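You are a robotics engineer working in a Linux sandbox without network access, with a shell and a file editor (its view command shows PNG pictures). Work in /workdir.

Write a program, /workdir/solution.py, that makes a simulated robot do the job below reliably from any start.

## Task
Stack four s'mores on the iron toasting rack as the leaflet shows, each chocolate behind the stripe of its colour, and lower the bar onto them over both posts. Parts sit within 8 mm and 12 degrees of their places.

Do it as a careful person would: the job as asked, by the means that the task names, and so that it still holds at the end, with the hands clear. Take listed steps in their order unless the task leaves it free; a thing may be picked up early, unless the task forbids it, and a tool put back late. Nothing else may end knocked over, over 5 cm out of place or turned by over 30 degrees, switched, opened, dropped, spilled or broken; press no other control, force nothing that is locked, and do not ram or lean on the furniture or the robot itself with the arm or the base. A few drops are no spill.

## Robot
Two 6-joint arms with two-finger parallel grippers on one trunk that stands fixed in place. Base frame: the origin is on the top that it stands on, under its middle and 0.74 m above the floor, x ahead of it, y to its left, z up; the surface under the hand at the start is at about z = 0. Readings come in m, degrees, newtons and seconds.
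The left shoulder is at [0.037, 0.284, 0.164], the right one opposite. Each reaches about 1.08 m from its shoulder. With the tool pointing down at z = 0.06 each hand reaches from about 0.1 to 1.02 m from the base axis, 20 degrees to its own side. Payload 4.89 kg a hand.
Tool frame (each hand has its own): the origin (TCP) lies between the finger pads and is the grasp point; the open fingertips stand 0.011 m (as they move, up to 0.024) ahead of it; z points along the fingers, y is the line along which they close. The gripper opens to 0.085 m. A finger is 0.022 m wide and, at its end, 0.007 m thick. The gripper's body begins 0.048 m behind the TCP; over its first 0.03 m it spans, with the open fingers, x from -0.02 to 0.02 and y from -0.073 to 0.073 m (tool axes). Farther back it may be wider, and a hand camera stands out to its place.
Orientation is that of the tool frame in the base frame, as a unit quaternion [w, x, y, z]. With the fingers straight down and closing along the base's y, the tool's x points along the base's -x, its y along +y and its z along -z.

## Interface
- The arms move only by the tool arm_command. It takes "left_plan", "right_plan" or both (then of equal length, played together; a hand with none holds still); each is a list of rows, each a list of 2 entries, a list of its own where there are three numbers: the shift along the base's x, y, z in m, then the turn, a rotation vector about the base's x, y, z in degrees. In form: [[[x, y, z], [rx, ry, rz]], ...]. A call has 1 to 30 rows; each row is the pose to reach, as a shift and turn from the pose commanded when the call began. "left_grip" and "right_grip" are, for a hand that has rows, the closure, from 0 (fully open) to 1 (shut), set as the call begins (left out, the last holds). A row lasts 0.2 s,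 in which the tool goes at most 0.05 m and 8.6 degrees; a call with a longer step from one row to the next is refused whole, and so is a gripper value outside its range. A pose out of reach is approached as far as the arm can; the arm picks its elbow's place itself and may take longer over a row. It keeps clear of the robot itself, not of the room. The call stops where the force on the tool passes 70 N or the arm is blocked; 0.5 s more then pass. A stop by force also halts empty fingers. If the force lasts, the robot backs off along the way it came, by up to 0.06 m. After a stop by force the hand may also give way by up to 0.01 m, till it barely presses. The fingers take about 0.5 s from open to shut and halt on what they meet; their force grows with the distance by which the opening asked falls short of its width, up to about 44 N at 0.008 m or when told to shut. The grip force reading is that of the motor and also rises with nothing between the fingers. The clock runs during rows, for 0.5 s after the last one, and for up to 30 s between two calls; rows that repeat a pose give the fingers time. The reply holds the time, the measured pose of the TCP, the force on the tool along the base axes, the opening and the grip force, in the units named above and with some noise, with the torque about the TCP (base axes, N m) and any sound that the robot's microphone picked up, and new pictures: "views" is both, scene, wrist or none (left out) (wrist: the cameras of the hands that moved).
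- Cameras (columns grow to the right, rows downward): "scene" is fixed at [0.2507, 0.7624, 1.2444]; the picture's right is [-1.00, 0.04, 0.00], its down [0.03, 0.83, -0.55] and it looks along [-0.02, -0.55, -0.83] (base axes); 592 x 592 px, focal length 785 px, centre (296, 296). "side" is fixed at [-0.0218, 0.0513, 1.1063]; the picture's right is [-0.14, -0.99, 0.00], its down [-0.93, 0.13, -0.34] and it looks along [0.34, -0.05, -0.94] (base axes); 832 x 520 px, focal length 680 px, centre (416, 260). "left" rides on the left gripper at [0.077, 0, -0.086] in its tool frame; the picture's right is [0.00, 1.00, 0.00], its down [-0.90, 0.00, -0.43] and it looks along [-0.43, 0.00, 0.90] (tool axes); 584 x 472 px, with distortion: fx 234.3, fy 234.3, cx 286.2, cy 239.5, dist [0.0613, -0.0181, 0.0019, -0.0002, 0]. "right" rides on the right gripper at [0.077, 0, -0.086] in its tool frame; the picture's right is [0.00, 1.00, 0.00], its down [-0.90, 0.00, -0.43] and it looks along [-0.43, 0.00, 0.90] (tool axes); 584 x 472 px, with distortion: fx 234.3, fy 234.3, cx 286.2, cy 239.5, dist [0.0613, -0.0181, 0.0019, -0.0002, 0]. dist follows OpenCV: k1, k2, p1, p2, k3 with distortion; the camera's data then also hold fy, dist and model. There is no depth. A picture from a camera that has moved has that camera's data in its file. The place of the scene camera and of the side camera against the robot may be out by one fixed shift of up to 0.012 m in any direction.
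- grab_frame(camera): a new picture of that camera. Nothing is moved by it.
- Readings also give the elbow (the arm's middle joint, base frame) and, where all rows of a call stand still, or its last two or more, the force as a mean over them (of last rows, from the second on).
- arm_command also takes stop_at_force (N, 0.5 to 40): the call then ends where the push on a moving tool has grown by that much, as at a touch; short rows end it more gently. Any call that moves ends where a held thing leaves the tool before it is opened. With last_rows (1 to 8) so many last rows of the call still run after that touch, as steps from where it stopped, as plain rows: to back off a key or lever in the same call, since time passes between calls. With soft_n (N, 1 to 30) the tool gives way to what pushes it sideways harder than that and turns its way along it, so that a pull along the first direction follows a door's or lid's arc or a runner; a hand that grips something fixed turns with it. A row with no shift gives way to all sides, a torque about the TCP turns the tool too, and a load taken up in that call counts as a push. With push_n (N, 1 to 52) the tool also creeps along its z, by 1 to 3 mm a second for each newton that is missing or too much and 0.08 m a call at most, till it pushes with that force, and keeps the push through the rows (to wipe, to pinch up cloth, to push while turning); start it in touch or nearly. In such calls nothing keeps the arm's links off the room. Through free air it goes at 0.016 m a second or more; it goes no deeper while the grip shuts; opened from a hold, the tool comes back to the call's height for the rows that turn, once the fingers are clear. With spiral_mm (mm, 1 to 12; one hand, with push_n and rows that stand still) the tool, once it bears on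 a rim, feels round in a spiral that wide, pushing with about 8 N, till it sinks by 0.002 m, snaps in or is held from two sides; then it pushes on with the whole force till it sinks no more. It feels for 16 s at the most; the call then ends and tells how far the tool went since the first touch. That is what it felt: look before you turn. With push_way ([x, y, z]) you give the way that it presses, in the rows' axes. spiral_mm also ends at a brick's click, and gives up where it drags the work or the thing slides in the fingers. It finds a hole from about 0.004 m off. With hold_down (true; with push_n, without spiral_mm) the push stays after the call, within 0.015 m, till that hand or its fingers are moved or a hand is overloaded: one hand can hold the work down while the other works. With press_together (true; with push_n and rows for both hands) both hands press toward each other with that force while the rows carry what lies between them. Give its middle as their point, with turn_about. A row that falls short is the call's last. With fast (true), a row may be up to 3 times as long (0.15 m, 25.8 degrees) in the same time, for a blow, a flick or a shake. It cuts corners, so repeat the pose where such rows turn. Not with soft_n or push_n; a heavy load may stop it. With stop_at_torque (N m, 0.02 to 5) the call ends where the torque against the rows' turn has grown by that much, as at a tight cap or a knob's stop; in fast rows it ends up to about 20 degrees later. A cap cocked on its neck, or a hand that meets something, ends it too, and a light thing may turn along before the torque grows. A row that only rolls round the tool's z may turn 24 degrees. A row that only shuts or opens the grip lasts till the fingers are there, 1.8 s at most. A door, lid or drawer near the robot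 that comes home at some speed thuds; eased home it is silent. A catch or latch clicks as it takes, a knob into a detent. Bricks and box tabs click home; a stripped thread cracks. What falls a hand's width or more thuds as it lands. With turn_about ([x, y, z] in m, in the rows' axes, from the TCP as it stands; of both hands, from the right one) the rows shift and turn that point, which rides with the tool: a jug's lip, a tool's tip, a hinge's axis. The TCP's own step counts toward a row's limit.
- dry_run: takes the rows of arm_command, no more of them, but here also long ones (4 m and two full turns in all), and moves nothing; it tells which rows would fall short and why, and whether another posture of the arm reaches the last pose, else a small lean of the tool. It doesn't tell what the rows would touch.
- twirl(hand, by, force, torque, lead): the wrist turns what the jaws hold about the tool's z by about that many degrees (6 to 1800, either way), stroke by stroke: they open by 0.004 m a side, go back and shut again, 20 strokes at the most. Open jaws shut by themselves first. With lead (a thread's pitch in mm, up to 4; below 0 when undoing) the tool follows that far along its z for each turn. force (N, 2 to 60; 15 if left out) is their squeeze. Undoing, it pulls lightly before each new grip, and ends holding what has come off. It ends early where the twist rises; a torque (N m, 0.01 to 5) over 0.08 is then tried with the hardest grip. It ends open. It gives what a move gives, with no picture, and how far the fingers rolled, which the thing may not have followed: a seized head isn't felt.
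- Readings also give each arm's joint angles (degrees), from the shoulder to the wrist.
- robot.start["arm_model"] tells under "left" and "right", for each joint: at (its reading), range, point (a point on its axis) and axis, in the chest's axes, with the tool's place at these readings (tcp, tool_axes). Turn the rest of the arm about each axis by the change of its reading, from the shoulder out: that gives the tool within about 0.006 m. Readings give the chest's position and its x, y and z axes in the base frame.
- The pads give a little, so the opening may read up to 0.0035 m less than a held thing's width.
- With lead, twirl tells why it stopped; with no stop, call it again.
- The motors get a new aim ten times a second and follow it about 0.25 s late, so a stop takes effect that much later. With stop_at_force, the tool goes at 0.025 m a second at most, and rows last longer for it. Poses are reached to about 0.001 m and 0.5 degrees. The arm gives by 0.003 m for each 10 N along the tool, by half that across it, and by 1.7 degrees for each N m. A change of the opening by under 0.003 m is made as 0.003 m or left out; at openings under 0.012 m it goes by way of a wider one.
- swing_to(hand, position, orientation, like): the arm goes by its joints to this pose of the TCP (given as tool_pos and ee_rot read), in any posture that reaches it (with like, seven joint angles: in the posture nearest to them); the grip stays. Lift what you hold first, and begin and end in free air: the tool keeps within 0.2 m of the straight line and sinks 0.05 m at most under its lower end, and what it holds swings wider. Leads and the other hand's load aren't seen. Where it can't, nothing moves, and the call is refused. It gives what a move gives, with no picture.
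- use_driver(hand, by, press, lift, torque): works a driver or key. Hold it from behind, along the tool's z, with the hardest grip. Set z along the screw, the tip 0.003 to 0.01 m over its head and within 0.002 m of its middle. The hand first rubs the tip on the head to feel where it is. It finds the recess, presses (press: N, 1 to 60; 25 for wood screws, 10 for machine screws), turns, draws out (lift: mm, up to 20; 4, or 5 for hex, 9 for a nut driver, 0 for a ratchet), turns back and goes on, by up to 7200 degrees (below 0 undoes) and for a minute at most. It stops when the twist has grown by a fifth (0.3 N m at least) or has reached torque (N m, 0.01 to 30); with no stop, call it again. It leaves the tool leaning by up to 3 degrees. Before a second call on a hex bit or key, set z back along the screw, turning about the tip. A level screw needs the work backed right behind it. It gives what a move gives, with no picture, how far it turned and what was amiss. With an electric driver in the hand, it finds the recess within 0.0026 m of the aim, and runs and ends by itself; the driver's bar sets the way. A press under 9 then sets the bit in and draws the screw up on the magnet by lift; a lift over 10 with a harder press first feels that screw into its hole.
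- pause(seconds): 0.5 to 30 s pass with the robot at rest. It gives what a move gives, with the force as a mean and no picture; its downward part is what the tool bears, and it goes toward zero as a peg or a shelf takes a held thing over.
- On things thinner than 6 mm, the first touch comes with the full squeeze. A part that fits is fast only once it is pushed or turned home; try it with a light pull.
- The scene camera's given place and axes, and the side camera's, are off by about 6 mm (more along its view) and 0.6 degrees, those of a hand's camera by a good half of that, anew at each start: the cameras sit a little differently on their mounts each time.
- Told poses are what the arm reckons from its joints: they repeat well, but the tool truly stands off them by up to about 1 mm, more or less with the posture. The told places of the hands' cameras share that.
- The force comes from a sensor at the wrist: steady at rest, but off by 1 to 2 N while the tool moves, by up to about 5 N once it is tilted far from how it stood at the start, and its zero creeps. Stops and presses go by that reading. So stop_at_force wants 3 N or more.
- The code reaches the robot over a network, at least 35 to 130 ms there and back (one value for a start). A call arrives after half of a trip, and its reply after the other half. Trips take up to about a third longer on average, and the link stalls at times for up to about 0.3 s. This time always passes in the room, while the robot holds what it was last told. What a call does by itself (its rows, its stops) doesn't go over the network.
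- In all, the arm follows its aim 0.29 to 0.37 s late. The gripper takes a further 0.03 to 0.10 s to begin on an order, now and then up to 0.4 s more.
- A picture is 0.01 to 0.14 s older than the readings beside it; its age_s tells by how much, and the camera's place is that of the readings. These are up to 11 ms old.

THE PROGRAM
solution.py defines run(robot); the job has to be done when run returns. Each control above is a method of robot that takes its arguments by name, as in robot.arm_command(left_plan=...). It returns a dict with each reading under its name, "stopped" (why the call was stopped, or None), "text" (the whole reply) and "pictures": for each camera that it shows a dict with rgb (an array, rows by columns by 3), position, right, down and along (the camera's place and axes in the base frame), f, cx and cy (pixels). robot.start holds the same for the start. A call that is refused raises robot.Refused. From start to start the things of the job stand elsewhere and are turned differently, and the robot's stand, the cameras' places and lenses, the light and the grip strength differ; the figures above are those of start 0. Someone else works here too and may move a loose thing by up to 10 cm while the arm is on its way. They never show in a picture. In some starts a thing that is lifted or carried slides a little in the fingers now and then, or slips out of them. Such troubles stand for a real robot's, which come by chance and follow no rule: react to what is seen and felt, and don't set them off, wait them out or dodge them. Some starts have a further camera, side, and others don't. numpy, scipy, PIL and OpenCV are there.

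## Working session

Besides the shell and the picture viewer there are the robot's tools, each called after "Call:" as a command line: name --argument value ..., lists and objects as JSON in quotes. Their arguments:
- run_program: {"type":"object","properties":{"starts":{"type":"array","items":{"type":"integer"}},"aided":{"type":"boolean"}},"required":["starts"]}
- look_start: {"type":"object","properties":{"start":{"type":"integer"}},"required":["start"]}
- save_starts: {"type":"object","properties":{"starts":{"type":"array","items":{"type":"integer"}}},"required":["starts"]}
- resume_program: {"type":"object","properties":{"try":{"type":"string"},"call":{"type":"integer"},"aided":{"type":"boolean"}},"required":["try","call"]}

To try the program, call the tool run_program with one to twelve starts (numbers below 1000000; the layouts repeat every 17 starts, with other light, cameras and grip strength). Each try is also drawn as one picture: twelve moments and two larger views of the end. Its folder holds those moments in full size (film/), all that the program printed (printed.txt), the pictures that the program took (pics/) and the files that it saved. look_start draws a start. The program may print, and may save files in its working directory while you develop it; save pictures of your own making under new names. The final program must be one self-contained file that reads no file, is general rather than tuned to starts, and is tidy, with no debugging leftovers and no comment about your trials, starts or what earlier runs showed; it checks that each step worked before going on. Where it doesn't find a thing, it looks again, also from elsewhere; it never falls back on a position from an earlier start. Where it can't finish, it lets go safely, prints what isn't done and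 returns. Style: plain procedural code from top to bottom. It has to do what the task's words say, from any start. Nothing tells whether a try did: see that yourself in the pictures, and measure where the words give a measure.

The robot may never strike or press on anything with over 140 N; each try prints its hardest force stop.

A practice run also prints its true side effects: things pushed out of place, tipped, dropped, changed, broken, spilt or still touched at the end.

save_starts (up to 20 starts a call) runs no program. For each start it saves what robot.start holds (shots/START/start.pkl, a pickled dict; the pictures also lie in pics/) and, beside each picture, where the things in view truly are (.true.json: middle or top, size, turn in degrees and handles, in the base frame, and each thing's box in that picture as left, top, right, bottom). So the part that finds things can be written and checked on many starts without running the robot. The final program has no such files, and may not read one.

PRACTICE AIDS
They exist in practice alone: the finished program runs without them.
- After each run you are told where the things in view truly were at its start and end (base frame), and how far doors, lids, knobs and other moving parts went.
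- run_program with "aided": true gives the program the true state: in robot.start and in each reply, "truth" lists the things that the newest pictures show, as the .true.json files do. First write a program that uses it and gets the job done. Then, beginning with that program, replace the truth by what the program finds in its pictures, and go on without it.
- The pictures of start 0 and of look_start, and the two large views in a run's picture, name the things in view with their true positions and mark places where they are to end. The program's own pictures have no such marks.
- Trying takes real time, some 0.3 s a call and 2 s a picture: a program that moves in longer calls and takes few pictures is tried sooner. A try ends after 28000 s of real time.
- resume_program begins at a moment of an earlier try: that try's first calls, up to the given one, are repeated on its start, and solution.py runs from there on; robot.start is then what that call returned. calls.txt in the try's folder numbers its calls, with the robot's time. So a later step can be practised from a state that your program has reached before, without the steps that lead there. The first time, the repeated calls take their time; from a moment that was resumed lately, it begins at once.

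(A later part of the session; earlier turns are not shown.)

Call:
run_program --starts '[47,37,41,44,48,43]' --aided true

```text
start 47: the program ran to its end; ended at 643 s after 232 calls; force stops 0; side effects: sm puff0 broken; sm puff3 broken; picture: runs/008_start47/film.png
truly, at the start (base frame, m): iron toasting rack middle [0.198, -0.014, 0.038], turned -78.0 degrees; graham cracker middle [0.34, 0.277, 0.018], turned -94.0 degrees; graham cracker middle [0.341, 0.359, 0.018], turned -89.0 degrees; graham cracker middle [0.259, 0.274, 0.018], turned -93.0 degrees; graham cracker middle [0.257, 0.367, 0.018], turned -88.0 degrees; graham cracker middle [0.338, -0.273, 0.018], turned -88.0 degrees; graham cracker middle [0.342, -0.362, 0.018], turned -90.0 degrees; graham cracker middle [0.253, -0.283, 0.018], turned -82.0 degrees; graham cracker middle [0.253, -0.359, 0.018], turned -91.0 degrees; milk chocolate square middle [0.435, 0.12, 0.019], turned -90.0 degrees; white chocolate square middle [0.435, 0.267, 0.019], turned -90.0 degrees; milk chocolate square middle [0.435, 0.193, 0.019], turned -90.0 degrees; white chocolate square middle [0.435, 0.34, 0.019], turned -90.0 degrees; marshmallow middle [0.429, 0.022, 0.015], turned 21.0 degrees; marshmallow middle [0.525, -0.323, 0.015], turned 119.0 degrees; marshmallow middle [0.407, -0.035, 0.015], turned 101.0 degrees
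truly, at the end (base frame, m): iron toasting rack middle [0.198, -0.014, 0.038], turned -78.0 degrees; graham cracker middle [0.211, -0.053, 0.009], turned 102.0 degrees; graham cracker middle [0.228, -0.131, 0.009], turned 102.0 degrees; graham cracker middle [0.228, -0.131, 0.053], turned -168.0 degrees; graham cracker middle [0.211, -0.054, 0.053], turned -168.0 degrees; graham cracker middle [0.195, 0.025, 0.009], turned -168.0 degrees; graham cracker middle [0.178, 0.104, 0.009], turned -169.0 degrees; graham cracker middle [0.179, 0.104, 0.053], turned 101.0 degrees; graham cracker middle [0.195, 0.026, 0.053], turned -168.0 degrees; milk chocolate square middle [0.178, 0.104, 0.016], turned -168.0 degrees; white chocolate square middle [0.228, -0.127, 0.016], turned -167.0 degrees; milk chocolate square middle [0.211, -0.052, 0.016], turned -168.0 degrees; white chocolate square middle [0.195, 0.025, 0.016], turned -168.0 degrees; marshmallow middle [0.178, 0.104, 0.034], turned -62.0 degrees; marshmallow middle [0.228, -0.132, 0.034], turned 41.0 degrees; marshmallow middle [0.195, 0.024, 0.034], turned 20.0 degrees
Starting over from a new survey: the fingers missed the marshmallow.
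Done.

start 37: the program ran to its end; ended at 504 s after 142 calls; force stops 0; side effects: sm puff0 broken; sm puff3 broken; picture: runs/008_start37/film.png
truly, at the start (base frame, m): iron toasting rack middle [0.283, -0.019, 0.038], turned -90.0 degrees; graham cracker middle [0.346, 0.284, 0.018], turned -96.0 degrees; graham cracker middle [0.348, 0.36, 0.018], turned -90.0 degrees; graham cracker middle [0.25, 0.267, 0.018], turned -93.0 degrees; graham cracker middle [0.262, 0.364, 0.018], turned -94.0 degrees; graham cracker middle [0.341, -0.271, 0.018], turned -92.0 degrees; graham cracker middle [0.339, -0.361, 0.018], turned -85.0 degrees; graham cracker middle [0.259, -0.263, 0.018], turned -95.0 degrees; graham cracker middle [0.247, -0.349, 0.018], turned -90.0 degrees; milk chocolate square middle [0.435, 0.12, 0.019], turned -90.0 degrees; white chocolate square middle [0.435, 0.28, 0.019], turned -95.0 degrees; milk chocolate square middle [0.436, 0.201, 0.019], turned -94.0 degrees; white chocolate square middle [0.435, 0.34, 0.019], turned -90.0 degrees; marshmallow middle [0.43, 0.025, 0.015], turned 9.0 degrees; marshmallow middle [0.158, -0.23, 0.015], turned 74.0 degrees; marshmallow middle [0.477, -0.15, 0.019], turned -174.0 degrees
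truly, at the end (base frame, m): iron toasting rack middle [0.283, -0.019, 0.038], turned -90.0 degrees; graham cracker middle [0.289, -0.059, 0.009], turned 91.0 degrees; graham cracker middle [0.288, -0.139, 0.009], turned 90.0 degrees; graham cracker middle [0.25, 0.267, 0.018], turned -93.0 degrees; graham cracker middle [0.262, 0.364, 0.018], turned -94.0 degrees; graham cracker middle [0.288, 0.022, 0.009], turned -180.0 degrees; graham cracker middle [0.288, 0.101, 0.009], turned -180.0 degrees; graham cracker middle [0.259, -0.263, 0.018], turned -95.0 degrees; graham cracker middle [0.247, -0.349, 0.018], turned -90.0 degrees; milk chocolate square middle [0.289, 0.102, 0.016], turned -180.0 degrees; white chocolate square middle [0.289, -0.135, 0.016], turned 90.0 degrees; milk chocolate square middle [0.289, -0.058, 0.016], turned -180.0 degrees; white chocolate square middle [0.289, 0.023, 0.016], turned -90.0 degrees; marshmallow middle [0.43, 0.025, 0.015], turned 10.0 degrees; marshmallow middle [0.158, -0.23, 0.015], turned 74.0 degrees; marshmallow middle [0.477, -0.15, 0.019], turned -174.0 degrees
Starting over from a new survey: the arm was stopped: stopped in row 8 (left hand): the held thing left the tool; the commanded pose is now the measured one.
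Starting over from a new survey: the fingers missed the marshmallow.
Starting over from a new survey: the fingers missed the marshmallow.
Starting over from a new survey: the marshmallow is not where it was.

start 41: the program ran to its end; ended at 530 s after 162 calls; force stops 0; side effects: none; picture: runs/008_start41/film.png
truly, at the start (base frame, m): iron toasting rack middle [0.152, -0.021, 0.038], turned 78.0 degrees; graham cracker middle [0.344, 0.272, 0.018], turned -85.0 degrees; graham cracker middle [0.333, 0.359, 0.018], turned -87.0 degrees; graham cracker middle [0.249, 0.277, 0.018], turned -91.0 degrees; graham cracker middle [0.249, 0.352, 0.018], turned -94.0 degrees; graham cracker middle [0.338, -0.278, 0.018], turned -97.0 degrees; graham cracker middle [0.338, -0.369, 0.018], turned -97.0 degrees; graham cracker middle [0.248, -0.284, 0.018], turned -82.0 degrees; graham cracker middle [0.261, -0.372, 0.018], turned -88.0 degrees; milk chocolate square middle [0.434, 0.137, 0.019], turned -87.0 degrees; white chocolate square middle [0.435, 0.267, 0.019], turned -90.0 degrees; milk chocolate square middle [0.435, 0.193, 0.019], turned -90.0 degrees; white chocolate square middle [0.433, 0.332, 0.019], turned -89.0 degrees; marshmallow middle [0.494, -0.31, 0.016], turned 87.0 degrees; marshmallow middle [0.421, -0.009, 0.015], turned 14.0 degrees; marshmallow middle [0.479, -0.017, 0.015], turned 51.0 degrees
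truly, at the end (base frame, m): iron toasting rack middle [0.152, -0.021, 0.038], turned 78.0 degrees; graham cracker middle [0.124, -0.137, 0.009], turned 169.0 degrees; graham cracker middle [0.156, 0.02, 0.009], turned -12.0 degrees; graham cracker middle [0.249, 0.277, 0.018], turned -91.0 degrees; graham cracker middle [0.249, 0.352, 0.018], turned -94.0 degrees; graham cracker middle [0.171, 0.097, 0.009], turned 78.0 degrees; graham cracker middle [0.338, -0.369, 0.018], turned -97.0 degrees; graham cracker middle [0.14, -0.06, 0.009], turned 168.0 degrees; graham cracker middle [0.261, -0.372, 0.018], turned -88.0 degrees; milk chocolate square middle [0.123, -0.139, 0.016], turned -12.0 degrees; white chocolate square middle [0.171, 0.093, 0.016], turned -14.0 degrees; milk chocolate square middle [0.158, 0.019, 0.016], turned 78.0 degrees; white chocolate square middle [0.14, -0.058, 0.016], turned 78.0 degrees; marshmallow middle [0.494, -0.31, 0.016], turned 87.0 degrees; marshmallow middle [0.421, -0.009, 0.015], turned 14.0 degrees; marshmallow middle [0.479, -0.017, 0.015], turned 51.0 degrees
Starting over from a new survey: the arm was stopped: stopped in row 16 (right hand): the held thing left the tool; the commanded pose is now the measured one.
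Starting over from a new survey: the chocolate is not where it was.
Starting over from a new survey: the chocolate is not where it was.
Starting over from a new survey: no cracker can be brought to the rack.

start 44: the program ran to its end; ended at 831 s after 219 calls; force stops 0; side effects: sm puff1 broken; sm puff1 is still touched; picture: runs/008_start44/film.png
truly, at the start (base frame, m): iron toasting rack middle [0.226, 0.043, 0.038], turned -90.0 degrees; graham cracker middle [0.295, 0.328, 0.018], turned -92.0 degrees; graham cracker middle [0.296, 0.416, 0.018], turned -95.0 degrees; graham cracker middle [0.201, 0.329, 0.018], turned -97.0 degrees; graham cracker middle [0.203, 0.409, 0.018], turned -91.0 degrees; graham cracker middle [0.293, -0.222, 0.018], turned -83.0 degrees; graham cracker middle [0.29, -0.301, 0.018], turned -81.0 degrees; graham cracker middle [0.199, -0.213, 0.018], turned -85.0 degrees; graham cracker middle [0.206, -0.306, 0.018], turned -94.0 degrees; milk chocolate square middle [0.385, 0.171, 0.019], turned -90.0 degrees; white chocolate square middle [0.385, 0.317, 0.019], turned -90.0 degrees; milk chocolate square middle [0.385, 0.244, 0.019], turned -90.0 degrees; white chocolate square middle [0.388, 0.38, 0.019], turned -89.0 degrees; marshmallow middle [0.133, -0.05, 0.015], turned 167.0 degrees; marshmallow middle [0.363, -0.291, 0.023], turned -31.0 degrees; marshmallow middle [0.394, 0.052, 0.015], turned 76.0 degrees
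truly, at the end (base frame, m): iron toasting rack middle [0.226, 0.043, 0.038], turned -90.0 degrees; graham cracker middle [0.231, 0.003, 0.009], turned 179.0 degrees; graham cracker middle [0.231, -0.076, 0.009], turned 0.0 degrees; graham cracker middle [0.201, 0.329, 0.018], turned -97.0 degrees; graham cracker middle [0.203, 0.409, 0.018], turned -91.0 degrees; graham cracker middle [0.231, 0.083, 0.009], turned 0.0 degrees; graham cracker middle [0.231, 0.164, 0.009], turned 0.0 degrees; graham cracker middle [0.199, -0.213, 0.018], turned -85.0 degrees; graham cracker middle [0.206, -0.306, 0.018], turned -94.0 degrees; milk chocolate square middle [0.231, 0.005, 0.016], turned -179.0 degrees; white chocolate square middle [0.232, -0.076, 0.016], turned 178.0 degrees; milk chocolate square middle [0.232, 0.164, 0.016], turned -180.0 degrees; white chocolate square middle [0.232, 0.082, 0.016], turned 1.0 degrees; marshmallow middle [0.133, -0.05, 0.015], turned 167.0 degrees; marshmallow middle [0.363, -0.283, 0.023], turned -33.0 degrees; marshmallow middle [0.231, 0.084, 0.035], turned 19.0 degrees
Starting over from a new survey: the fingers missed the marshmallow.
Starting over from a new survey: the fingers missed the marshmallow.
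Starting over from a new survey: the fingers missed the marshmallow.
Starting over from a new survey: the fingers missed the marshmallow.

start 48: the program ran to its end; ended at 539 s after 205 calls; force stops 0; side effects: none; picture: runs/008_start48/film.png
truly, at the start (base frame, m): iron toasting rack middle [0.199, 0.07, 0.038], turned -65.0 degrees; graham cracker middle [0.343, 0.359, 0.018], turned -92.0 degrees; graham cracker middle [0.343, 0.465, 0.018], turned -82.0 degrees; graham cracker middle [0.253, 0.371, 0.018], turned -88.0 degrees; graham cracker middle [0.255, 0.456, 0.018], turned -86.0 degrees; graham cracker middle [0.332, -0.179, 0.018], turned -92.0 degrees; graham cracker middle [0.34, -0.259, 0.018], turned -90.0 degrees; graham cracker middle [0.255, -0.181, 0.018], turned -96.0 degrees; graham cracker middle [0.253, -0.259, 0.018], turned -91.0 degrees; milk chocolate square middle [0.435, 0.22, 0.019], turned -90.0 degrees; white chocolate square middle [0.435, 0.375, 0.019], turned -89.0 degrees; milk chocolate square middle [0.435, 0.287, 0.019], turned -92.0 degrees; white chocolate square middle [0.435, 0.44, 0.019], turned -90.0 degrees; marshmallow middle [0.43, -0.129, 0.023], turned -62.0 degrees; marshmallow middle [0.44, 0.099, 0.015], turned 108.0 degrees; marshmallow middle [0.505, -0.204, 0.015], turned 16.0 degrees
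truly, at the end (base frame, m): iron toasting rack middle [0.199, 0.07, 0.038], turned -65.0 degrees; graham cracker middle [0.153, 0.18, 0.009], turned -155.0 degrees; graham cracker middle [0.221, 0.037, 0.053], turned 115.0 degrees; graham cracker middle [0.187, 0.108, 0.053], turned -154.0 degrees; graham cracker middle [0.153, 0.181, 0.053], turned -155.0 degrees; graham cracker middle [0.187, 0.108, 0.009], turned -154.0 degrees; graham cracker middle [0.221, 0.036, 0.009], turned -154.0 degrees; graham cracker middle [0.255, -0.036, 0.009], turned 25.0 degrees; graham cracker middle [0.256, -0.037, 0.053], turned -154.0 degrees; milk chocolate square middle [0.222, 0.036, 0.016], turned -154.0 degrees; white chocolate square middle [0.256, -0.036, 0.016], turned -154.0 degrees; milk chocolate square middle [0.153, 0.18, 0.016], turned -154.0 degrees; white chocolate square middle [0.186, 0.111, 0.016], turned -154.0 degrees; marshmallow middle [0.188, 0.108, 0.034], turned -120.0 degrees; marshmallow middle [0.257, -0.037, 0.034], turned 39.0 degrees; marshmallow middle [0.221, 0.035, 0.034], turned -51.0 degrees
Done.

start 43: the program ran to its end; ended at 736 s after 228 calls; force stops 0; side effects: sm puff2 broken; sm puff1 is still touched; picture: runs/008_start43/film.png
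truly, at the start (base frame, m): iron toasting rack middle [0.251, 0.204, 0.038], turned -86.0 degrees; graham cracker middle [0.347, 0.464, 0.018], turned -91.0 degrees; graham cracker middle [0.335, 0.55, 0.018], turned -84.0 degrees; graham cracker middle [0.258, 0.471, 0.018], turned -79.0 degrees; graham cracker middle [0.251, 0.56, 0.018], turned -85.0 degrees; graham cracker middle [0.337, -0.06, 0.018], turned -84.0 degrees; graham cracker middle [0.334, -0.16, 0.018], turned -85.0 degrees; graham cracker middle [0.253, -0.071, 0.018], turned -88.0 degrees; graham cracker middle [0.248, -0.165, 0.018], turned -95.0 degrees; milk chocolate square middle [0.435, 0.321, 0.019], turned -90.0 degrees; white chocolate square middle [0.434, 0.478, 0.019], turned -90.0 degrees; milk chocolate square middle [0.434, 0.398, 0.019], turned -86.0 degrees; white chocolate square middle [0.433, 0.535, 0.019], turned -90.0 degrees; marshmallow middle [0.426, 0.199, 0.015], turned 13.0 degrees; marshmallow middle [0.353, -0.256, 0.015], turned -74.0 degrees; marshmallow middle [0.556, -0.164, 0.015], turned -90.0 degrees
truly, at the end (base frame, m): iron toasting rack middle [0.251, 0.204, 0.038], turned -86.0 degrees; graham cracker middle [0.347, 0.464, 0.018], turned -91.0 degrees; graham cracker middle [0.265, 0.085, 0.009], turned -176.0 degrees; graham cracker middle [0.258, 0.471, 0.018], turned -79.0 degrees; graham cracker middle [0.251, 0.56, 0.018], turned -85.0 degrees; graham cracker middle [0.253, 0.244, 0.009], turned 4.0 degrees; graham cracker middle [0.259, 0.165, 0.009], turned -175.0 degrees; graham cracker middle [0.253, -0.071, 0.018], turned -88.0 degrees; graham cracker middle [0.247, 0.324, 0.009], turned -176.0 degrees; milk chocolate square middle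 [0.259, 0.165, 0.016], turned -175.0 degrees; white chocolate square middle [0.254, 0.243, 0.016], turned 4.0 degrees; milk chocolate square middle [0.248, 0.323, 0.016], turned -84.0 degrees; white chocolate square middle [0.265, 0.085, 0.016], turned 94.0 degrees; marshmallow middle [0.259, 0.164, 0.035], turned 116.0 degrees; marshmallow middle [0.254, 0.242, 0.066], turned 15.0 degrees; marshmallow middle [0.253, 0.247, 0.034], turned -3.0 degrees
Starting over from a new survey: the fingers missed the marshmallow.
Starting over from a new survey: the marshmallow has slipped out of the fingers.
Starting over from a new survey: the marshmallow met something above its place.
Starting over from a new survey: the marshmallow met something above its place.
```

```bash
cd /workdir; for s in 47 37 44 48 43; do echo == $s; grep -v "^   " runs/008_start$s/log.txt | awk '/JOB.*marsh/{p=1} /JOB.*cracker/{p=0} p' | grep -E "JOB|fingers 0.027|in hand|!!!|not holding|left [1-9]|stopped" | cut -c8-170; done
```

```text
== 47
t=322] JOB left marshmallow (428.9,21.8,15.0 yaw 2.6 tilt 0) -> bay 0 (177.6,104.0,34.5 yaw -78.1 tilt 0) lean 0
t=334]   fingers 0.027 0.0276 0.2 F [0.8, 0.8, 0.5]
t=334]   not holding 0.2 0.0276
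t=334] !!! Starting over from a new survey: the fingers missed the marshmallow.
t=334]   not holding 0.2 0.0276
t=367] JOB left marshmallow (428.6,20.8,15.0 yaw 2.8 tilt 0) -> bay 0 (177.4,104.1,34.5 yaw -78.1 tilt 0) lean 0
t=378]   fingers 0.027 0.026 1.8 F [0.7, 0.2, 1.0]
t=384]   in hand 58 [-1.2  0.5  2.8] tilt 0.2 like 0.64 grip 1.8  TRUTH-est [ 0.  -1.4  2.8] yaw 17.2 tilt 0
t=390] JOB left marshmallow (406.7,-34.9,15.0 yaw 2.8 tilt 0) -> bay 1 (193.9,25.8,34.5 yaw -78.1 tilt 0) lean 0
t=402]   fingers 0.027 0.0281 2.8 F [-0.2, 0.3, 1.3]
t=407]   in hand 62 [-0.1  0.   0.5] tilt 0.3 like 0.74 grip 2.4  TRUTH-est [ 1.  -1.4  1. ] yaw 7.1 tilt 0
t=414] JOB left marshmallow (524.7,-323.0,15.0 yaw 1.1 tilt 0) -> bay 3 (226.8,-130.7,34.5 yaw -78.1 tilt 0) lean 0
t=425]   fingers 0.027 0.0281 2.4 F [0.2, 0.7, 0.9]
t=431]   in hand 66 [-0.5 -0.3  0.2] tilt 0.1 like 0.81 grip 2.3  TRUTH-est [ 0.8 -1.   0.8] yaw 28.4 tilt 0
t=438] JOB left marshmallow (450.3,-64.3,15.8 yaw 93.4 tilt 88) -> bay 2 (210.3,-52.4,34.5 yaw -78.1 tilt 0) lean 40
t=454]   fingers 0.027 0.0276 2.5 F [-0.8, 4.1, 2.5]
t=463]   in hand 70 [-1.3  0.   1.5] tilt 0.1 like 0.83 grip 2.5  TRUTH-est [ 17.2 -77.4 -38.5] yaw 29.1 tilt 0
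t=470] JOB left marshmallow (210.1,-46.7,34.5 yaw -78.1 tilt 0) -> bay 2 (210.3,-52.4,34.5 yaw -78.1 tilt 0) lean 0
t=480]   fingers 0.027 0.0281 0.9 F [-0.2, 1.4, 1.2]
t=482]   in hand 74 [-0.6  0.3  0.1] tilt 0.1 like 0.85 grip 1.3  TRUTH-est [-15.3  76.8 -39.3] yaw 8.1 tilt 0
== 37
t=388] JOB left marshmallow (530.0,-298.1,15.0 yaw -2.9 tilt 0) -> bay 0 (288.7,101.3,34.5 yaw -90.0 tilt 0) lean 0
t=400]   fingers 0.027 0.0271 0.1 F [-0.3, 0.1, 0.9]
t=400]   not holding 0.1 0.0271
t=400] !!! Starting over from a new survey: the fingers missed the marshmallow.
t=400]   not holding 0.1 0.0271
t=439] JOB left marshmallow (430.6,24.8,15.0 yaw 1.5 tilt 0) -> bay 1 (288.6,21.2,34.5 yaw -90.0 tilt 0) lean 0
t=464]   fingers 0.027 0.0288 0.0 F [-0.2, 0.9, 0.9]
t=464]   not holding 0.0 0.0288
t=464] !!! Starting over from a new survey: the fingers missed the marshmallow.
t=464]   not holding 0.0 0.0288
t=498] JOB left marshmallow (430.4,25.0,15.0 yaw 4.3 tilt 0) -> bay 1 (288.7,21.3,34.5 yaw -90.0 tilt 0) lean 0
t=504] !!! Starting over from a new survey: the marshmallow is not where it was.
== 44
t=414] JOB left marshmallow (518.0,-160.2,15.0 yaw 2.0 tilt 0) -> bay 0 (231.5,164.2,34.5 yaw -89.9 tilt 0) lean 0
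t=427]   fingers 0.027 0.0285 2.8 F [-0.4, -0.3, 0.7]
t=433]   in hand 60 [-0.2  0.9  2.2] tilt 0.3 like 0.71 grip 2.7  TRUTH-est [ 161.8 -112.1  -57.6] yaw -14.4 tilt 0
t=440] JOB left marshmallow (394.5,52.6,15.0 yaw -1.2 tilt 0) -> bay 1 (231.6,84.2,34.5 yaw -59.9 tilt 0) lean 0
t=452]   fingers 0.027 0.0281 2.3 F [0.5, 0.0, 0.4]
t=457]   in hand 64 [-0.7 -0.3  2.8] tilt 0.3 like 0.74 grip 2.4  TRUTH-est [0.1 0.3 3. ] yaw -12.2 tilt 0
t=464] JOB left marshmallow (363.5,-290.7,23.0 yaw -2.3 tilt 0) -> bay 2 (231.7,4.2,34.5 yaw -59.9 tilt 0) lean 0
t=475]   fingers 0.027 0.0277 0.1 F [1.2, -0.5, -0.9]
t=475]   not holding 0.1 0.0277
t=475] !!! Starting over from a new survey: the fingers missed the marshmallow.
t=475]   not holding 0.1 0.0277
t=577] JOB left marshmallow (363.8,-288.2,23.0 yaw -1.2 tilt 0) -> bay 2 (231.7,4.3,34.5 yaw 60.1 tilt 0) lean 0
t=595]   fingers 0.027 0.0277 0.8 F [0.7, -0.4, -1.2]
t=595]   not holding 0.8 0.0277
t=595] !!! Starting over from a new survey: the fingers missed the marshmallow.
t=595]   not holding 0.8 0.0277
t=696] JOB left marshmallow (363.8,-285.8,23.0 yaw -1.1 tilt 0) -> bay 2 (231.7,4.2,34.5 yaw -59.9 tilt 0) lean 0
t=713]   fingers 0.027 0.027 0.8 F [-1.1, -0.3, -0.9]
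t=713]   not holding 0.8 0.027
t=713] !!! Starting over from a new survey: the fingers missed the marshmallow.
t=713]   not holding 0.8 0.027
t=813] JOB left marshmallow (363.5,-283.4,23.0 yaw 1.0 tilt 0) -> bay 2 (231.7,4.3,34.5 yaw -59.9 tilt 0) lean 0
t=830]   fingers 0.027 0.027 0.4 F [-0.2, -0.7, 0.1]
t=830]   not holding 0.4 0.027
t=830] !!! Starting over from a new survey: the fingers missed the marshmallow.
== 48
t=313] JOB left marshmallow (430.2,-128.5,23.0 yaw -2.0 tilt 0) -> bay 1 (187.1,108.4,34.5 yaw -64.6 tilt 0) lean 0
t=325]   fingers 0.027 0.028 2.5 F [0.5, 0.2, 2.4]
t=330]   in hand 48 [ 0.6 -0.7  0.2] tilt 0.6 like 0.84 grip 2.3  TRUTH-est [ 1.1 -0.1 -0.3] yaw 34.6 tilt 0
t=337] JOB left marshmallow (504.8,-203.9,15.0 yaw 0.0 tilt 0) -> bay 2 (221.4,36.1,34.5 yaw -64.6 tilt 0) lean 0
t=348]   fingers 0.027 0.028 3.2 F [0.1, -0.1, 0.9]
t=354]   in hand 52 [0.4 0.5 0.2] tilt 0.5 like 0.83 grip 2.1  TRUTH-est [-0.3 -0.1  0.6] yaw 14.3 tilt 0
t=361] JOB left marshmallow (440.6,99.0,15.0 yaw 4.5 tilt 0) -> bay 3 (255.7,-36.1,34.5 yaw -64.6 tilt 0) lean 0
t=372]   fingers 0.027 0.028 2.2 F [1.0, -0.4, 1.8]
t=377]   in hand 56 [ 1.2 -1.2 -0.6] tilt 0.2 like 0.78 grip 2.6  TRUTH-est [ 1.8 -0.1 -0.9] yaw 13.4 tilt 0
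t=383] JOB left marshmallow (461.5,-294.8,16.1 yaw -86.3 tilt 85) -> bay 0 (152.8,180.7,34.5 yaw -64.6 tilt 0) lean 48
t=394]   fingers 0.027 0.0276 2.6 F [0.9, 0.6, 1.5]
t=402]   in hand 60 [-0.6  0.5  1.6] tilt 0.3 like 0.66 grip 2.4  TRUTH-est [ 35.  -73.9 -38.2] yaw 34.7 tilt 0
== 43
t=348] JOB left marshmallow (424.7,199.0,15.0 yaw -7.0 tilt 0) -> bay 2 (258.0,164.8,34.5 yaw 94.2 tilt 0) lean 0
t=363]   fingers 0.027 0.0285 2.6 F [-0.1, 0.3, 0.7]
t=369]   in hand 48 [-1.   0.5  0.7] tilt 0.3 like 0.85 grip 2.6  TRUTH-est [ 0.7 -0.4  0.7] yaw 22.0 tilt 0
t=376] JOB left marshmallow (140.4,-143.1,15.0 yaw 5.2 tilt 0) -> bay 3 (263.8,85.0,34.5 yaw -85.8 tilt 0) lean 0
t=391]   fingers 0.027 0.0281 2.7 F [0.3, 0.4, 0.8]
t=397]   in hand 52 [-0.5 -0.5  1. ] tilt 0.2 like 0.80 grip 2.1  TRUTH-est [ -4.1  79.4 -38.5] yaw 21.5 tilt 0
t=410] JOB left marshmallow (554.8,-164.0,15.0 yaw 5.1 tilt 0) -> bay 1 (252.2,244.6,34.5 yaw 94.2 tilt 0) lean 12
t=429]   fingers 0.027 0.0277 0.1 F [-0.3, 0.3, 0.3]
t=429]   not holding 0.1 0.0277
t=429] !!! Starting over from a new survey: the fingers missed the marshmallow.
t=429]   not holding 0.1 0.0277
t=463] JOB left marshmallow (554.7,-161.0,15.0 yaw 3.1 tilt 0) -> bay 1 (252.5,244.6,34.5 yaw 94.1 tilt 0) lean 12
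t=476]   fingers 0.027 0.0277 0.9 F [-0.3, 0.2, 0.7]
t=483]   not holding 0.4 0.0277
t=483] !!! Starting over from a new survey: the marshmallow has slipped out of the fingers.
t=483]   not holding 0.4 0.0277
t=579] JOB left marshmallow (352.2,-255.6,15.0 yaw -2.1 tilt 0) -> bay 1 (252.4,244.7,34.5 yaw 94.2 tilt 0) lean 12
t=593]   fingers 0.027 0.0281 2.5 F [-0.2, -0.2, 0.7]
t=601]   in hand 89 [-3.   0.6  3.2] tilt 0.2 like 0.87 grip 2.6  TRUTH-est [ 0.5 -2.1  2.2] yaw 14.8 tilt 0
t=603]   lowered: left 26.7 stopped in row 6 (left hand): the force on the tool changed by as much as was asked; the commanded pose now lies on the row's line, as 
t=603] !!! Starting over from a new survey: the marshmallow met something above its place.
t=712] JOB left marshmallow (351.9,-255.5,15.0 yaw 0.2 tilt 0) -> bay 1 (252.5,244.5,34.5 yaw 94.2 tilt 0) lean 12
t=727]   fingers 0.027 0.0277 1.9 F [-0.4, 0.1, 0.8]
t=734]   in hand 112 [-2.8  1.   2.9] tilt 0.1 like 0.82 grip 2.6  TRUTH-est [ 1.3 -1.6  1.9] yaw 10.0 tilt 0
t=736]   lowered: left 26.6 stopped in row 5 (left hand): the force on the tool changed by as much as was asked; the commanded pose now lies on the row's line, as 
t=736] !!! Starting over from a new survey: the marshmallow met something above its place.
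```

```bash
cd /workdir && ls && cat build.sh && wc -l src/*.py && cat src/00_head.py src/05_shapes.py src/10_core.py
```

```text
__pycache__
base.txt
build.sh
c1.pkl
c2.pkl
cal.pkl
dev.py
ed.py
kin.py
lib.py
mont.py
o1.txt
o2.txt
pics
runs
shots
solution.py
src
start0
t.py
t2.py
v
w43.pkl
w47.pkl
#!/bin/sh
cd /workdir
if [ "$1" = final ]; then cat src/[0-8]*.py > solution.py; else cat src/*.py > solution.py; fi
python3 -m py_compile solution.py && wc -l solution.py
   17 src/00_head.py
   48 src/05_shapes.py
  191 src/10_core.py
  217 src/20_search.py
  190 src/30_arms.py
  130 src/40_survey.py
  247 src/50_stack.py
   34 src/70_run.py
   62 src/90_debug.py
 1136 total
"""Stacks four s'mores on the toasting rack and lowers the bar onto them.

The hand cameras survey the table, and the outlines of the things are fitted to the edges in the pictures. Each
part is looked at before it is gripped, in the hand above its place, and once it has been set down. Whenever a
check fails, the hand lets go safely and the table is surveyed anew.
"""
from itertools import product

import cv2
import numpy as np
from scipy.optimize import least_squares, linear_sum_assignment
from scipy.spatial.transform import Rotation


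class Trouble(Exception):
    """A step did not go as it should."""

# ---------------------------------------------------------------- the things (sizes in m)

def box(centre, size):
    return np.array(list(product((-0.5, 0.5), repeat=3))) * size + centre


def disc(centre, radius, count=12):
    angles = np.arange(count) * 2 * np.pi / count
    return np.column_stack([np.cos(angles), np.sin(angles), 0 * angles]) * radius + centre


def lattice(centre, size, spacing=0.007):
    return np.array(list(product(*(np.linspace(-s / 2, s / 2, int(np.ceil(s / spacing)) + 1) for s in size)))) + centre


def barrel(x, profile, count=24):
    return np.vstack([disc((x, 0, z), radius, count) for radius, z in profile])


PLATE_TOP, BOARD_TOP, RAIL_TOP, POST_TOP = 0.006, 0.008, 0.015, 0.075
BAYS = (-0.12, -0.04, 0.04, 0.12)
POSTS = (-0.178, 0.178)
STRIPE_Y = -0.043
WIDTH = {"cracker": 0.056, "chocolate": 0.04, "marshmallow": 0.032, "bar": 0.018}
HEIGHT = {"cracker": 0.0065, "chocolate": 0.007, "marshmallow": 0.03}
LAYERS = ("cracker", "chocolate", "marshmallow", "cracker")
HANDLE_TOP, EYE_TOP = 0.024, 0.01
DOTS = list(product((-0.014, 0, 0.014), repeat=2))

# A shape is a list of convex bodies: corners, contrast of the inside, spacing of the points on the outline.
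# The rack and the bar have their origin on their underside, the food in its middle.
LIGHT, DARK, ANY = (1 / 3,) * 3, (-1 / 3,) * 3, (0, 0, 0)
SHAPES = {
    "rack": [(box((0, -0.005, PLATE_TOP / 2), (0.39, 0.094, PLATE_TOP)), ANY, 0.008)]
    + [(box((x, STRIPE_Y, PLATE_TOP), (0.04, 0.01, 0)), LIGHT, 0.0025) for x in BAYS],
    "cracker": [(box((0, 0, 0), (0.0556, 0.0556, 0.006)), ANY, 0.004)]
    + [(disc((x, y, 0.00325), 0.0012, 8), DARK, 0.001) for x, y in DOTS],
    "chocolate": [(np.vstack([box((0, 0, -0.0015), (0.04, 0.04, 0.004)), box((0, 0, 0.0035), (0.037, 0.037, 0))]),
                   ANY, 0.002)]
    + [(box((0, 0, 0.003), size), DARK, 0.003) for size in ((0.036, 0.003, 0), (0.003, 0.036, 0))],
    "marshmallow": [(barrel(0, [(0.0132, -0.0154), (0.0156, -0.0112), (0.0161, 0), (0.0156, 0.0112),
                                (0.0132, 0.0154)]), ANY, 0.002)],
    "bar": [(box((0, 0, 0.014), (0.077, 0.018, 0.02)), ANY, 0.003)]
    + [(box((x, 0, 0.002), (0.13, 0.0166, 0.004)), ANY, 0.003) for x in (-0.105, 0.105)]
    + [(barrel(x, [(0.0116, 0), (0.0116, EYE_TOP)]), ANY, 0.003) for x in POSTS]
    + [(disc((x, 0, EYE_TOP), 0.0048), ANY, 0.002) for x in POSTS],
    "leaflet": [(np.array([(0, -0.21, 0), (0, 0.21, 0), (0.137, -0.21, 0.265), (0.137, 0.21, 0.265)]), LIGHT, 0.008)],
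}
# ---------------------------------------------------------------- poses

def frame(position=(0, 0, 0), rotation=np.eye(3)):
    pose = np.eye(4)
    pose[:3, :3], pose[:3, 3] = rotation, position
    return pose


def turn(x=0.0, y=0.0, z=0.0):
    """Rotation matrix of a rotation vector in degrees."""
    return cv2.Rodrigues(np.radians([x, y, z]).astype(float))[0]


def turn_of(rotation):
    return Rotation.from_matrix(rotation).as_rotvec(degrees=True)


def yaw_of(pose):
    return np.degrees(np.arctan2(pose[1, 0], pose[0, 0]))


def tilt_of(pose):
    """Angle between a thing's own axis and the vertical, 0 to 90 degrees."""
    return np.degrees(np.arccos(min(1.0, abs(pose[2, 2]))))


def wrap(angle, period=360.0):
    return (angle + period / 2) % period - period / 2


def apply(pose, points):
    return np.asarray(points) @ pose[:3, :3].T + pose[:3, 3]


def shifted(pose, shift):
    return frame(pose[:3, 3] + shift, pose[:3, :3])


def gap(a, b):
    """Level distance between two poses."""
    return np.linalg.norm(a[:2, 3] - b[:2, 3])


def pointing_down(yaw, lean=0.0):
    """Tool axes, leaning about the line along which the fingers close."""
    return turn(z=yaw) @ turn(y=180 + lean)


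def raised(pose, height):
    return shifted(pose, (0, 0, height))


def inverse(pose):
    return np.linalg.inv(pose)


def tip_depth(opening):
    """How far the fingertips stand ahead of the TCP."""
    return np.interp(opening, [0.017, 0.034, 0.047, 0.0595, 0.0724, 0.0853],
                     [0.0242, 0.0231, 0.0215, 0.0191, 0.0155, 0.011])


# ---------------------------------------------------------------- pictures

def project(view, points):
    """Pixels of base-frame points; far outside the picture where they can't be seen."""
    local = (np.asarray(points) - view["pose"][:3, 3]) @ view["pose"][:3, :3]
    depth = np.maximum(local[..., 2], 1e-3)
    x, y = local[..., 0] / depth, local[..., 1] / depth
    k1, k2, p1, p2, k3 = view["dist"]
    r2 = np.minimum(x * x + y * y, 3.0)
    grow = 1 + r2 * (k1 + r2 * (k2 + r2 * k3))
    u = x * grow + 2 * p1 * x * y / (1 + (r2 >= 3) * (x * x + y * y)) + p2 * (r2 + 2 * np.minimum(x * x, 3))
    v = y * grow + 2 * p2 * x * y / (1 + (r2 >= 3) * (x * x + y * y)) + p1 * (r2 + 2 * np.minimum(y * y, 3))
    return np.clip(np.stack([u, v], -1) * view["focal"] + view["centre"], -5000, 5000)


def sample(image, pixels):
    pixels = np.asarray(pixels, np.float32)
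    return cv2.remap(image, pixels[..., 0], pixels[..., 1], cv2.INTER_LINEAR)


def blot(view, mask, points, margin=3):
    """Clears the outline of a convex body from a mask."""
    hull = cv2.convexHull(np.round(project(view, points)).astype(np.int32))
    cv2.fillConvexPoly(mask, hull, 0)
    if margin:
        cv2.polylines(mask, [hull], True, 0, 2 * margin)


def make_view(hand, picture, tool, opening, mount):
    """A hand camera's picture with its pose and a mask of what the gripper leaves free."""
    told = frame(picture["position"], np.column_stack([picture[k] for k in ("right", "down", "along")]))
    rgb = cv2.GaussianBlur(picture["rgb"].astype(np.float32), (0, 0), 0.7)
    view = {"hand": hand, "rgb": rgb, "told": told, "pose": told @ mount, "tool": tool, "dist": picture["dist"],
            "focal": np.array([picture["f"], picture["fy"]]), "centre": np.array([picture["cx"], picture["cy"]])}
    free = np.zeros(rgb.shape[:2], np.float32)
    free[2:-2, 2:-2] = 1
    half, tip = opening / 2, tip_depth(opening)
    for side in (-1, 1):
        pad = [(x, side * y, z) for x in (-0.011, 0.011) for y in (half, half + 0.008) for z in (tip, tip - 0.04)]
        links = [(x, side * y, z) for x in (-0.016, 0.016)
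                 for y, z in ((half + 0.002, tip - 0.04), (half + 0.024, tip - 0.037), (0.07, -0.066),
                              (0.06, -0.08), (min(half, 0.012), -0.075))]
        blot(view, free, apply(tool, pad), 2)
        blot(view, free, apply(tool, links), 4)
    blot(view, free, apply(tool, box((0, 0, -0.068), (0.04, 0.07, 0.03))), 4)
    view["free"] = free
    return view


def outline(view, pose, body, spacing):
    """Points on the silhouette of a convex body (in its own frame) and their outward normals in the picture."""
    pixels = project(view, apply(pose, body)).astype(np.float32)
    corners = cv2.convexHull(pixels, returnPoints=False)[:, 0]
    ahead = np.roll(corners, -1)
    run = np.concatenate([[0], np.cumsum(np.linalg.norm(body[ahead] - body[corners], axis=1))])
    count = max(8, int(run[-1] / spacing))
    along = (np.arange(count) + 0.5) * run[-1] / count
    side = np.minimum(np.searchsorted(run, along, "right") - 1, len(corners) - 1)
    share = ((along - run[side]) / (run[side + 1] - run[side] + 1e-9))[:, None]
    start, edge = body[corners[side]], body[ahead[side]] - body[corners[side]]
    points = start + share * edge
    tangent = project(view, apply(pose, points + 0.02 * edge)) - project(view, apply(pose, points))
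    normals = tangent[:, ::-1] * (1, -1)
    return points, normals / (np.linalg.norm(normals, axis=1, keepdims=True) + 1e-9)


def find_edges(view, pose, shape, reach):
    """Looks up to reach pixels to either side of a shape's outlines for the edges in the picture."""
    pieces = [outline(view, pose, body, spacing) for body, _, spacing in shape]
    points, normals = (np.vstack(part) for part in zip(*pieces))
    piece = np.repeat(np.arange(len(shape)), [len(p) for p, _ in pieces])
    inside = np.array([contrast for _, contrast, _ in shape], float)[piece]
    steps = np.arange(-reach - 1.5, reach + 1.6, 0.5)
    pixels = project(view, apply(pose, points))
    line = pixels[:, None] + steps[:, None] * normals[:, None]
    profile, free = sample(view["rgb"], line), sample(view["free"], line) > 0.99
    fall = (profile[:, :-4] - profile[:, 4:]) / (profile.mean(1, keepdims=True) + 10)
    strength = np.where(inside.any(1)[:, None], (fall * inside[:, None]).sum(2), np.sqrt((fall ** 2).mean(2)))
    middle = strength[:, 1:-1]
    peaks = (middle >= strength[:, :-2]) & (middle > strength[:, 2:]) & free[:, 3:-3] & (middle > 0)
    merit = peaks * np.sqrt(np.abs(middle)) * np.exp(-0.5 * (steps[3:-3] / reach) ** 2)
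    rows, best = np.arange(len(points)), merit.argmax(1)
    before, peak, after = (strength[rows, best + k] for k in range(3))
    offset = steps[3:-3][best] + 0.25 * (before - after) / np.minimum(before - 2 * peak + after, -1e-6)
    seen = free[:, len(steps) // 2]
    weight = seen * peaks[rows, best] * np.clip((peak - 0.02) / 0.08, 0, 1)
    return {"points": points, "normals": normals, "piece": piece, "seen": seen, "weight": weight,
            "offset": offset * (weight > 0), "pixels": pixels}


def match(edges, chosen=True):
    """Share of the visible outline that lies on an edge."""
    hit = edges["weight"] * np.exp(-0.5 * (edges["offset"] / 1.3) ** 2)
    return (hit * chosen).sum() / max((edges["seen"] * chosen).sum(), 1)


def fit(scenes, sigma, reaches, start=0.0):
    """Least-squares parameters that lay shapes on their edges; scenes(d) lists (view, pose, shape)."""
    sigma = np.asarray(sigma, float)
    d = np.zeros(len(sigma)) + start
    for reach in reaches:
        found = [find_edges(view, pose, shape, reach) for view, pose, shape in scenes(d)]

        def across(trial):
            return np.concatenate([((project(view, apply(pose, e["points"])) - e["pixels"]) * e["normals"]).sum(1)
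                                   for (view, pose, _), e in zip(scenes(trial), found)])

        slope = np.column_stack([across(d + 0.01 * s) * 100 for s in np.diag(sigma)])
        offset, weight = (np.concatenate([e[k] for e in found]) for k in ("offset", "weight"))
        step = np.zeros(len(d))
        for scale in np.geomspace(reach, max(0.6, reach / 5), 5):
            trust = weight / (1 + ((offset - slope @ step) / scale) ** 2) ** 2
            step = np.linalg.solve(slope.T @ (slope * trust[:, None]) + np.eye(len(d)),
                                   slope.T @ (offset * trust) - d / sigma)
        d = d + step * sigma
    return d


def nudged(pose, d):
    """A pose shifted along the base axes and turned about its own middle."""
    return frame(pose[:3, 3] + d[:3], turn(*d[3:6]) @ pose[:3, :3])


def fit_pose(views, pose, shape, sigma, reaches=(6, 4, 2, 2)):
    """Refines a pose; sigma tells how far it may be off in x, y, z and in the turns about them."""
    moving = np.flatnonzero(sigma)
    spread = np.eye(6)[:, moving]
    d = fit(lambda d: [(view, nudged(pose, spread @ d), shape) for view in views], np.array(sigma)[moving], reaches)
    return nudged(pose, spread @ d)
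```

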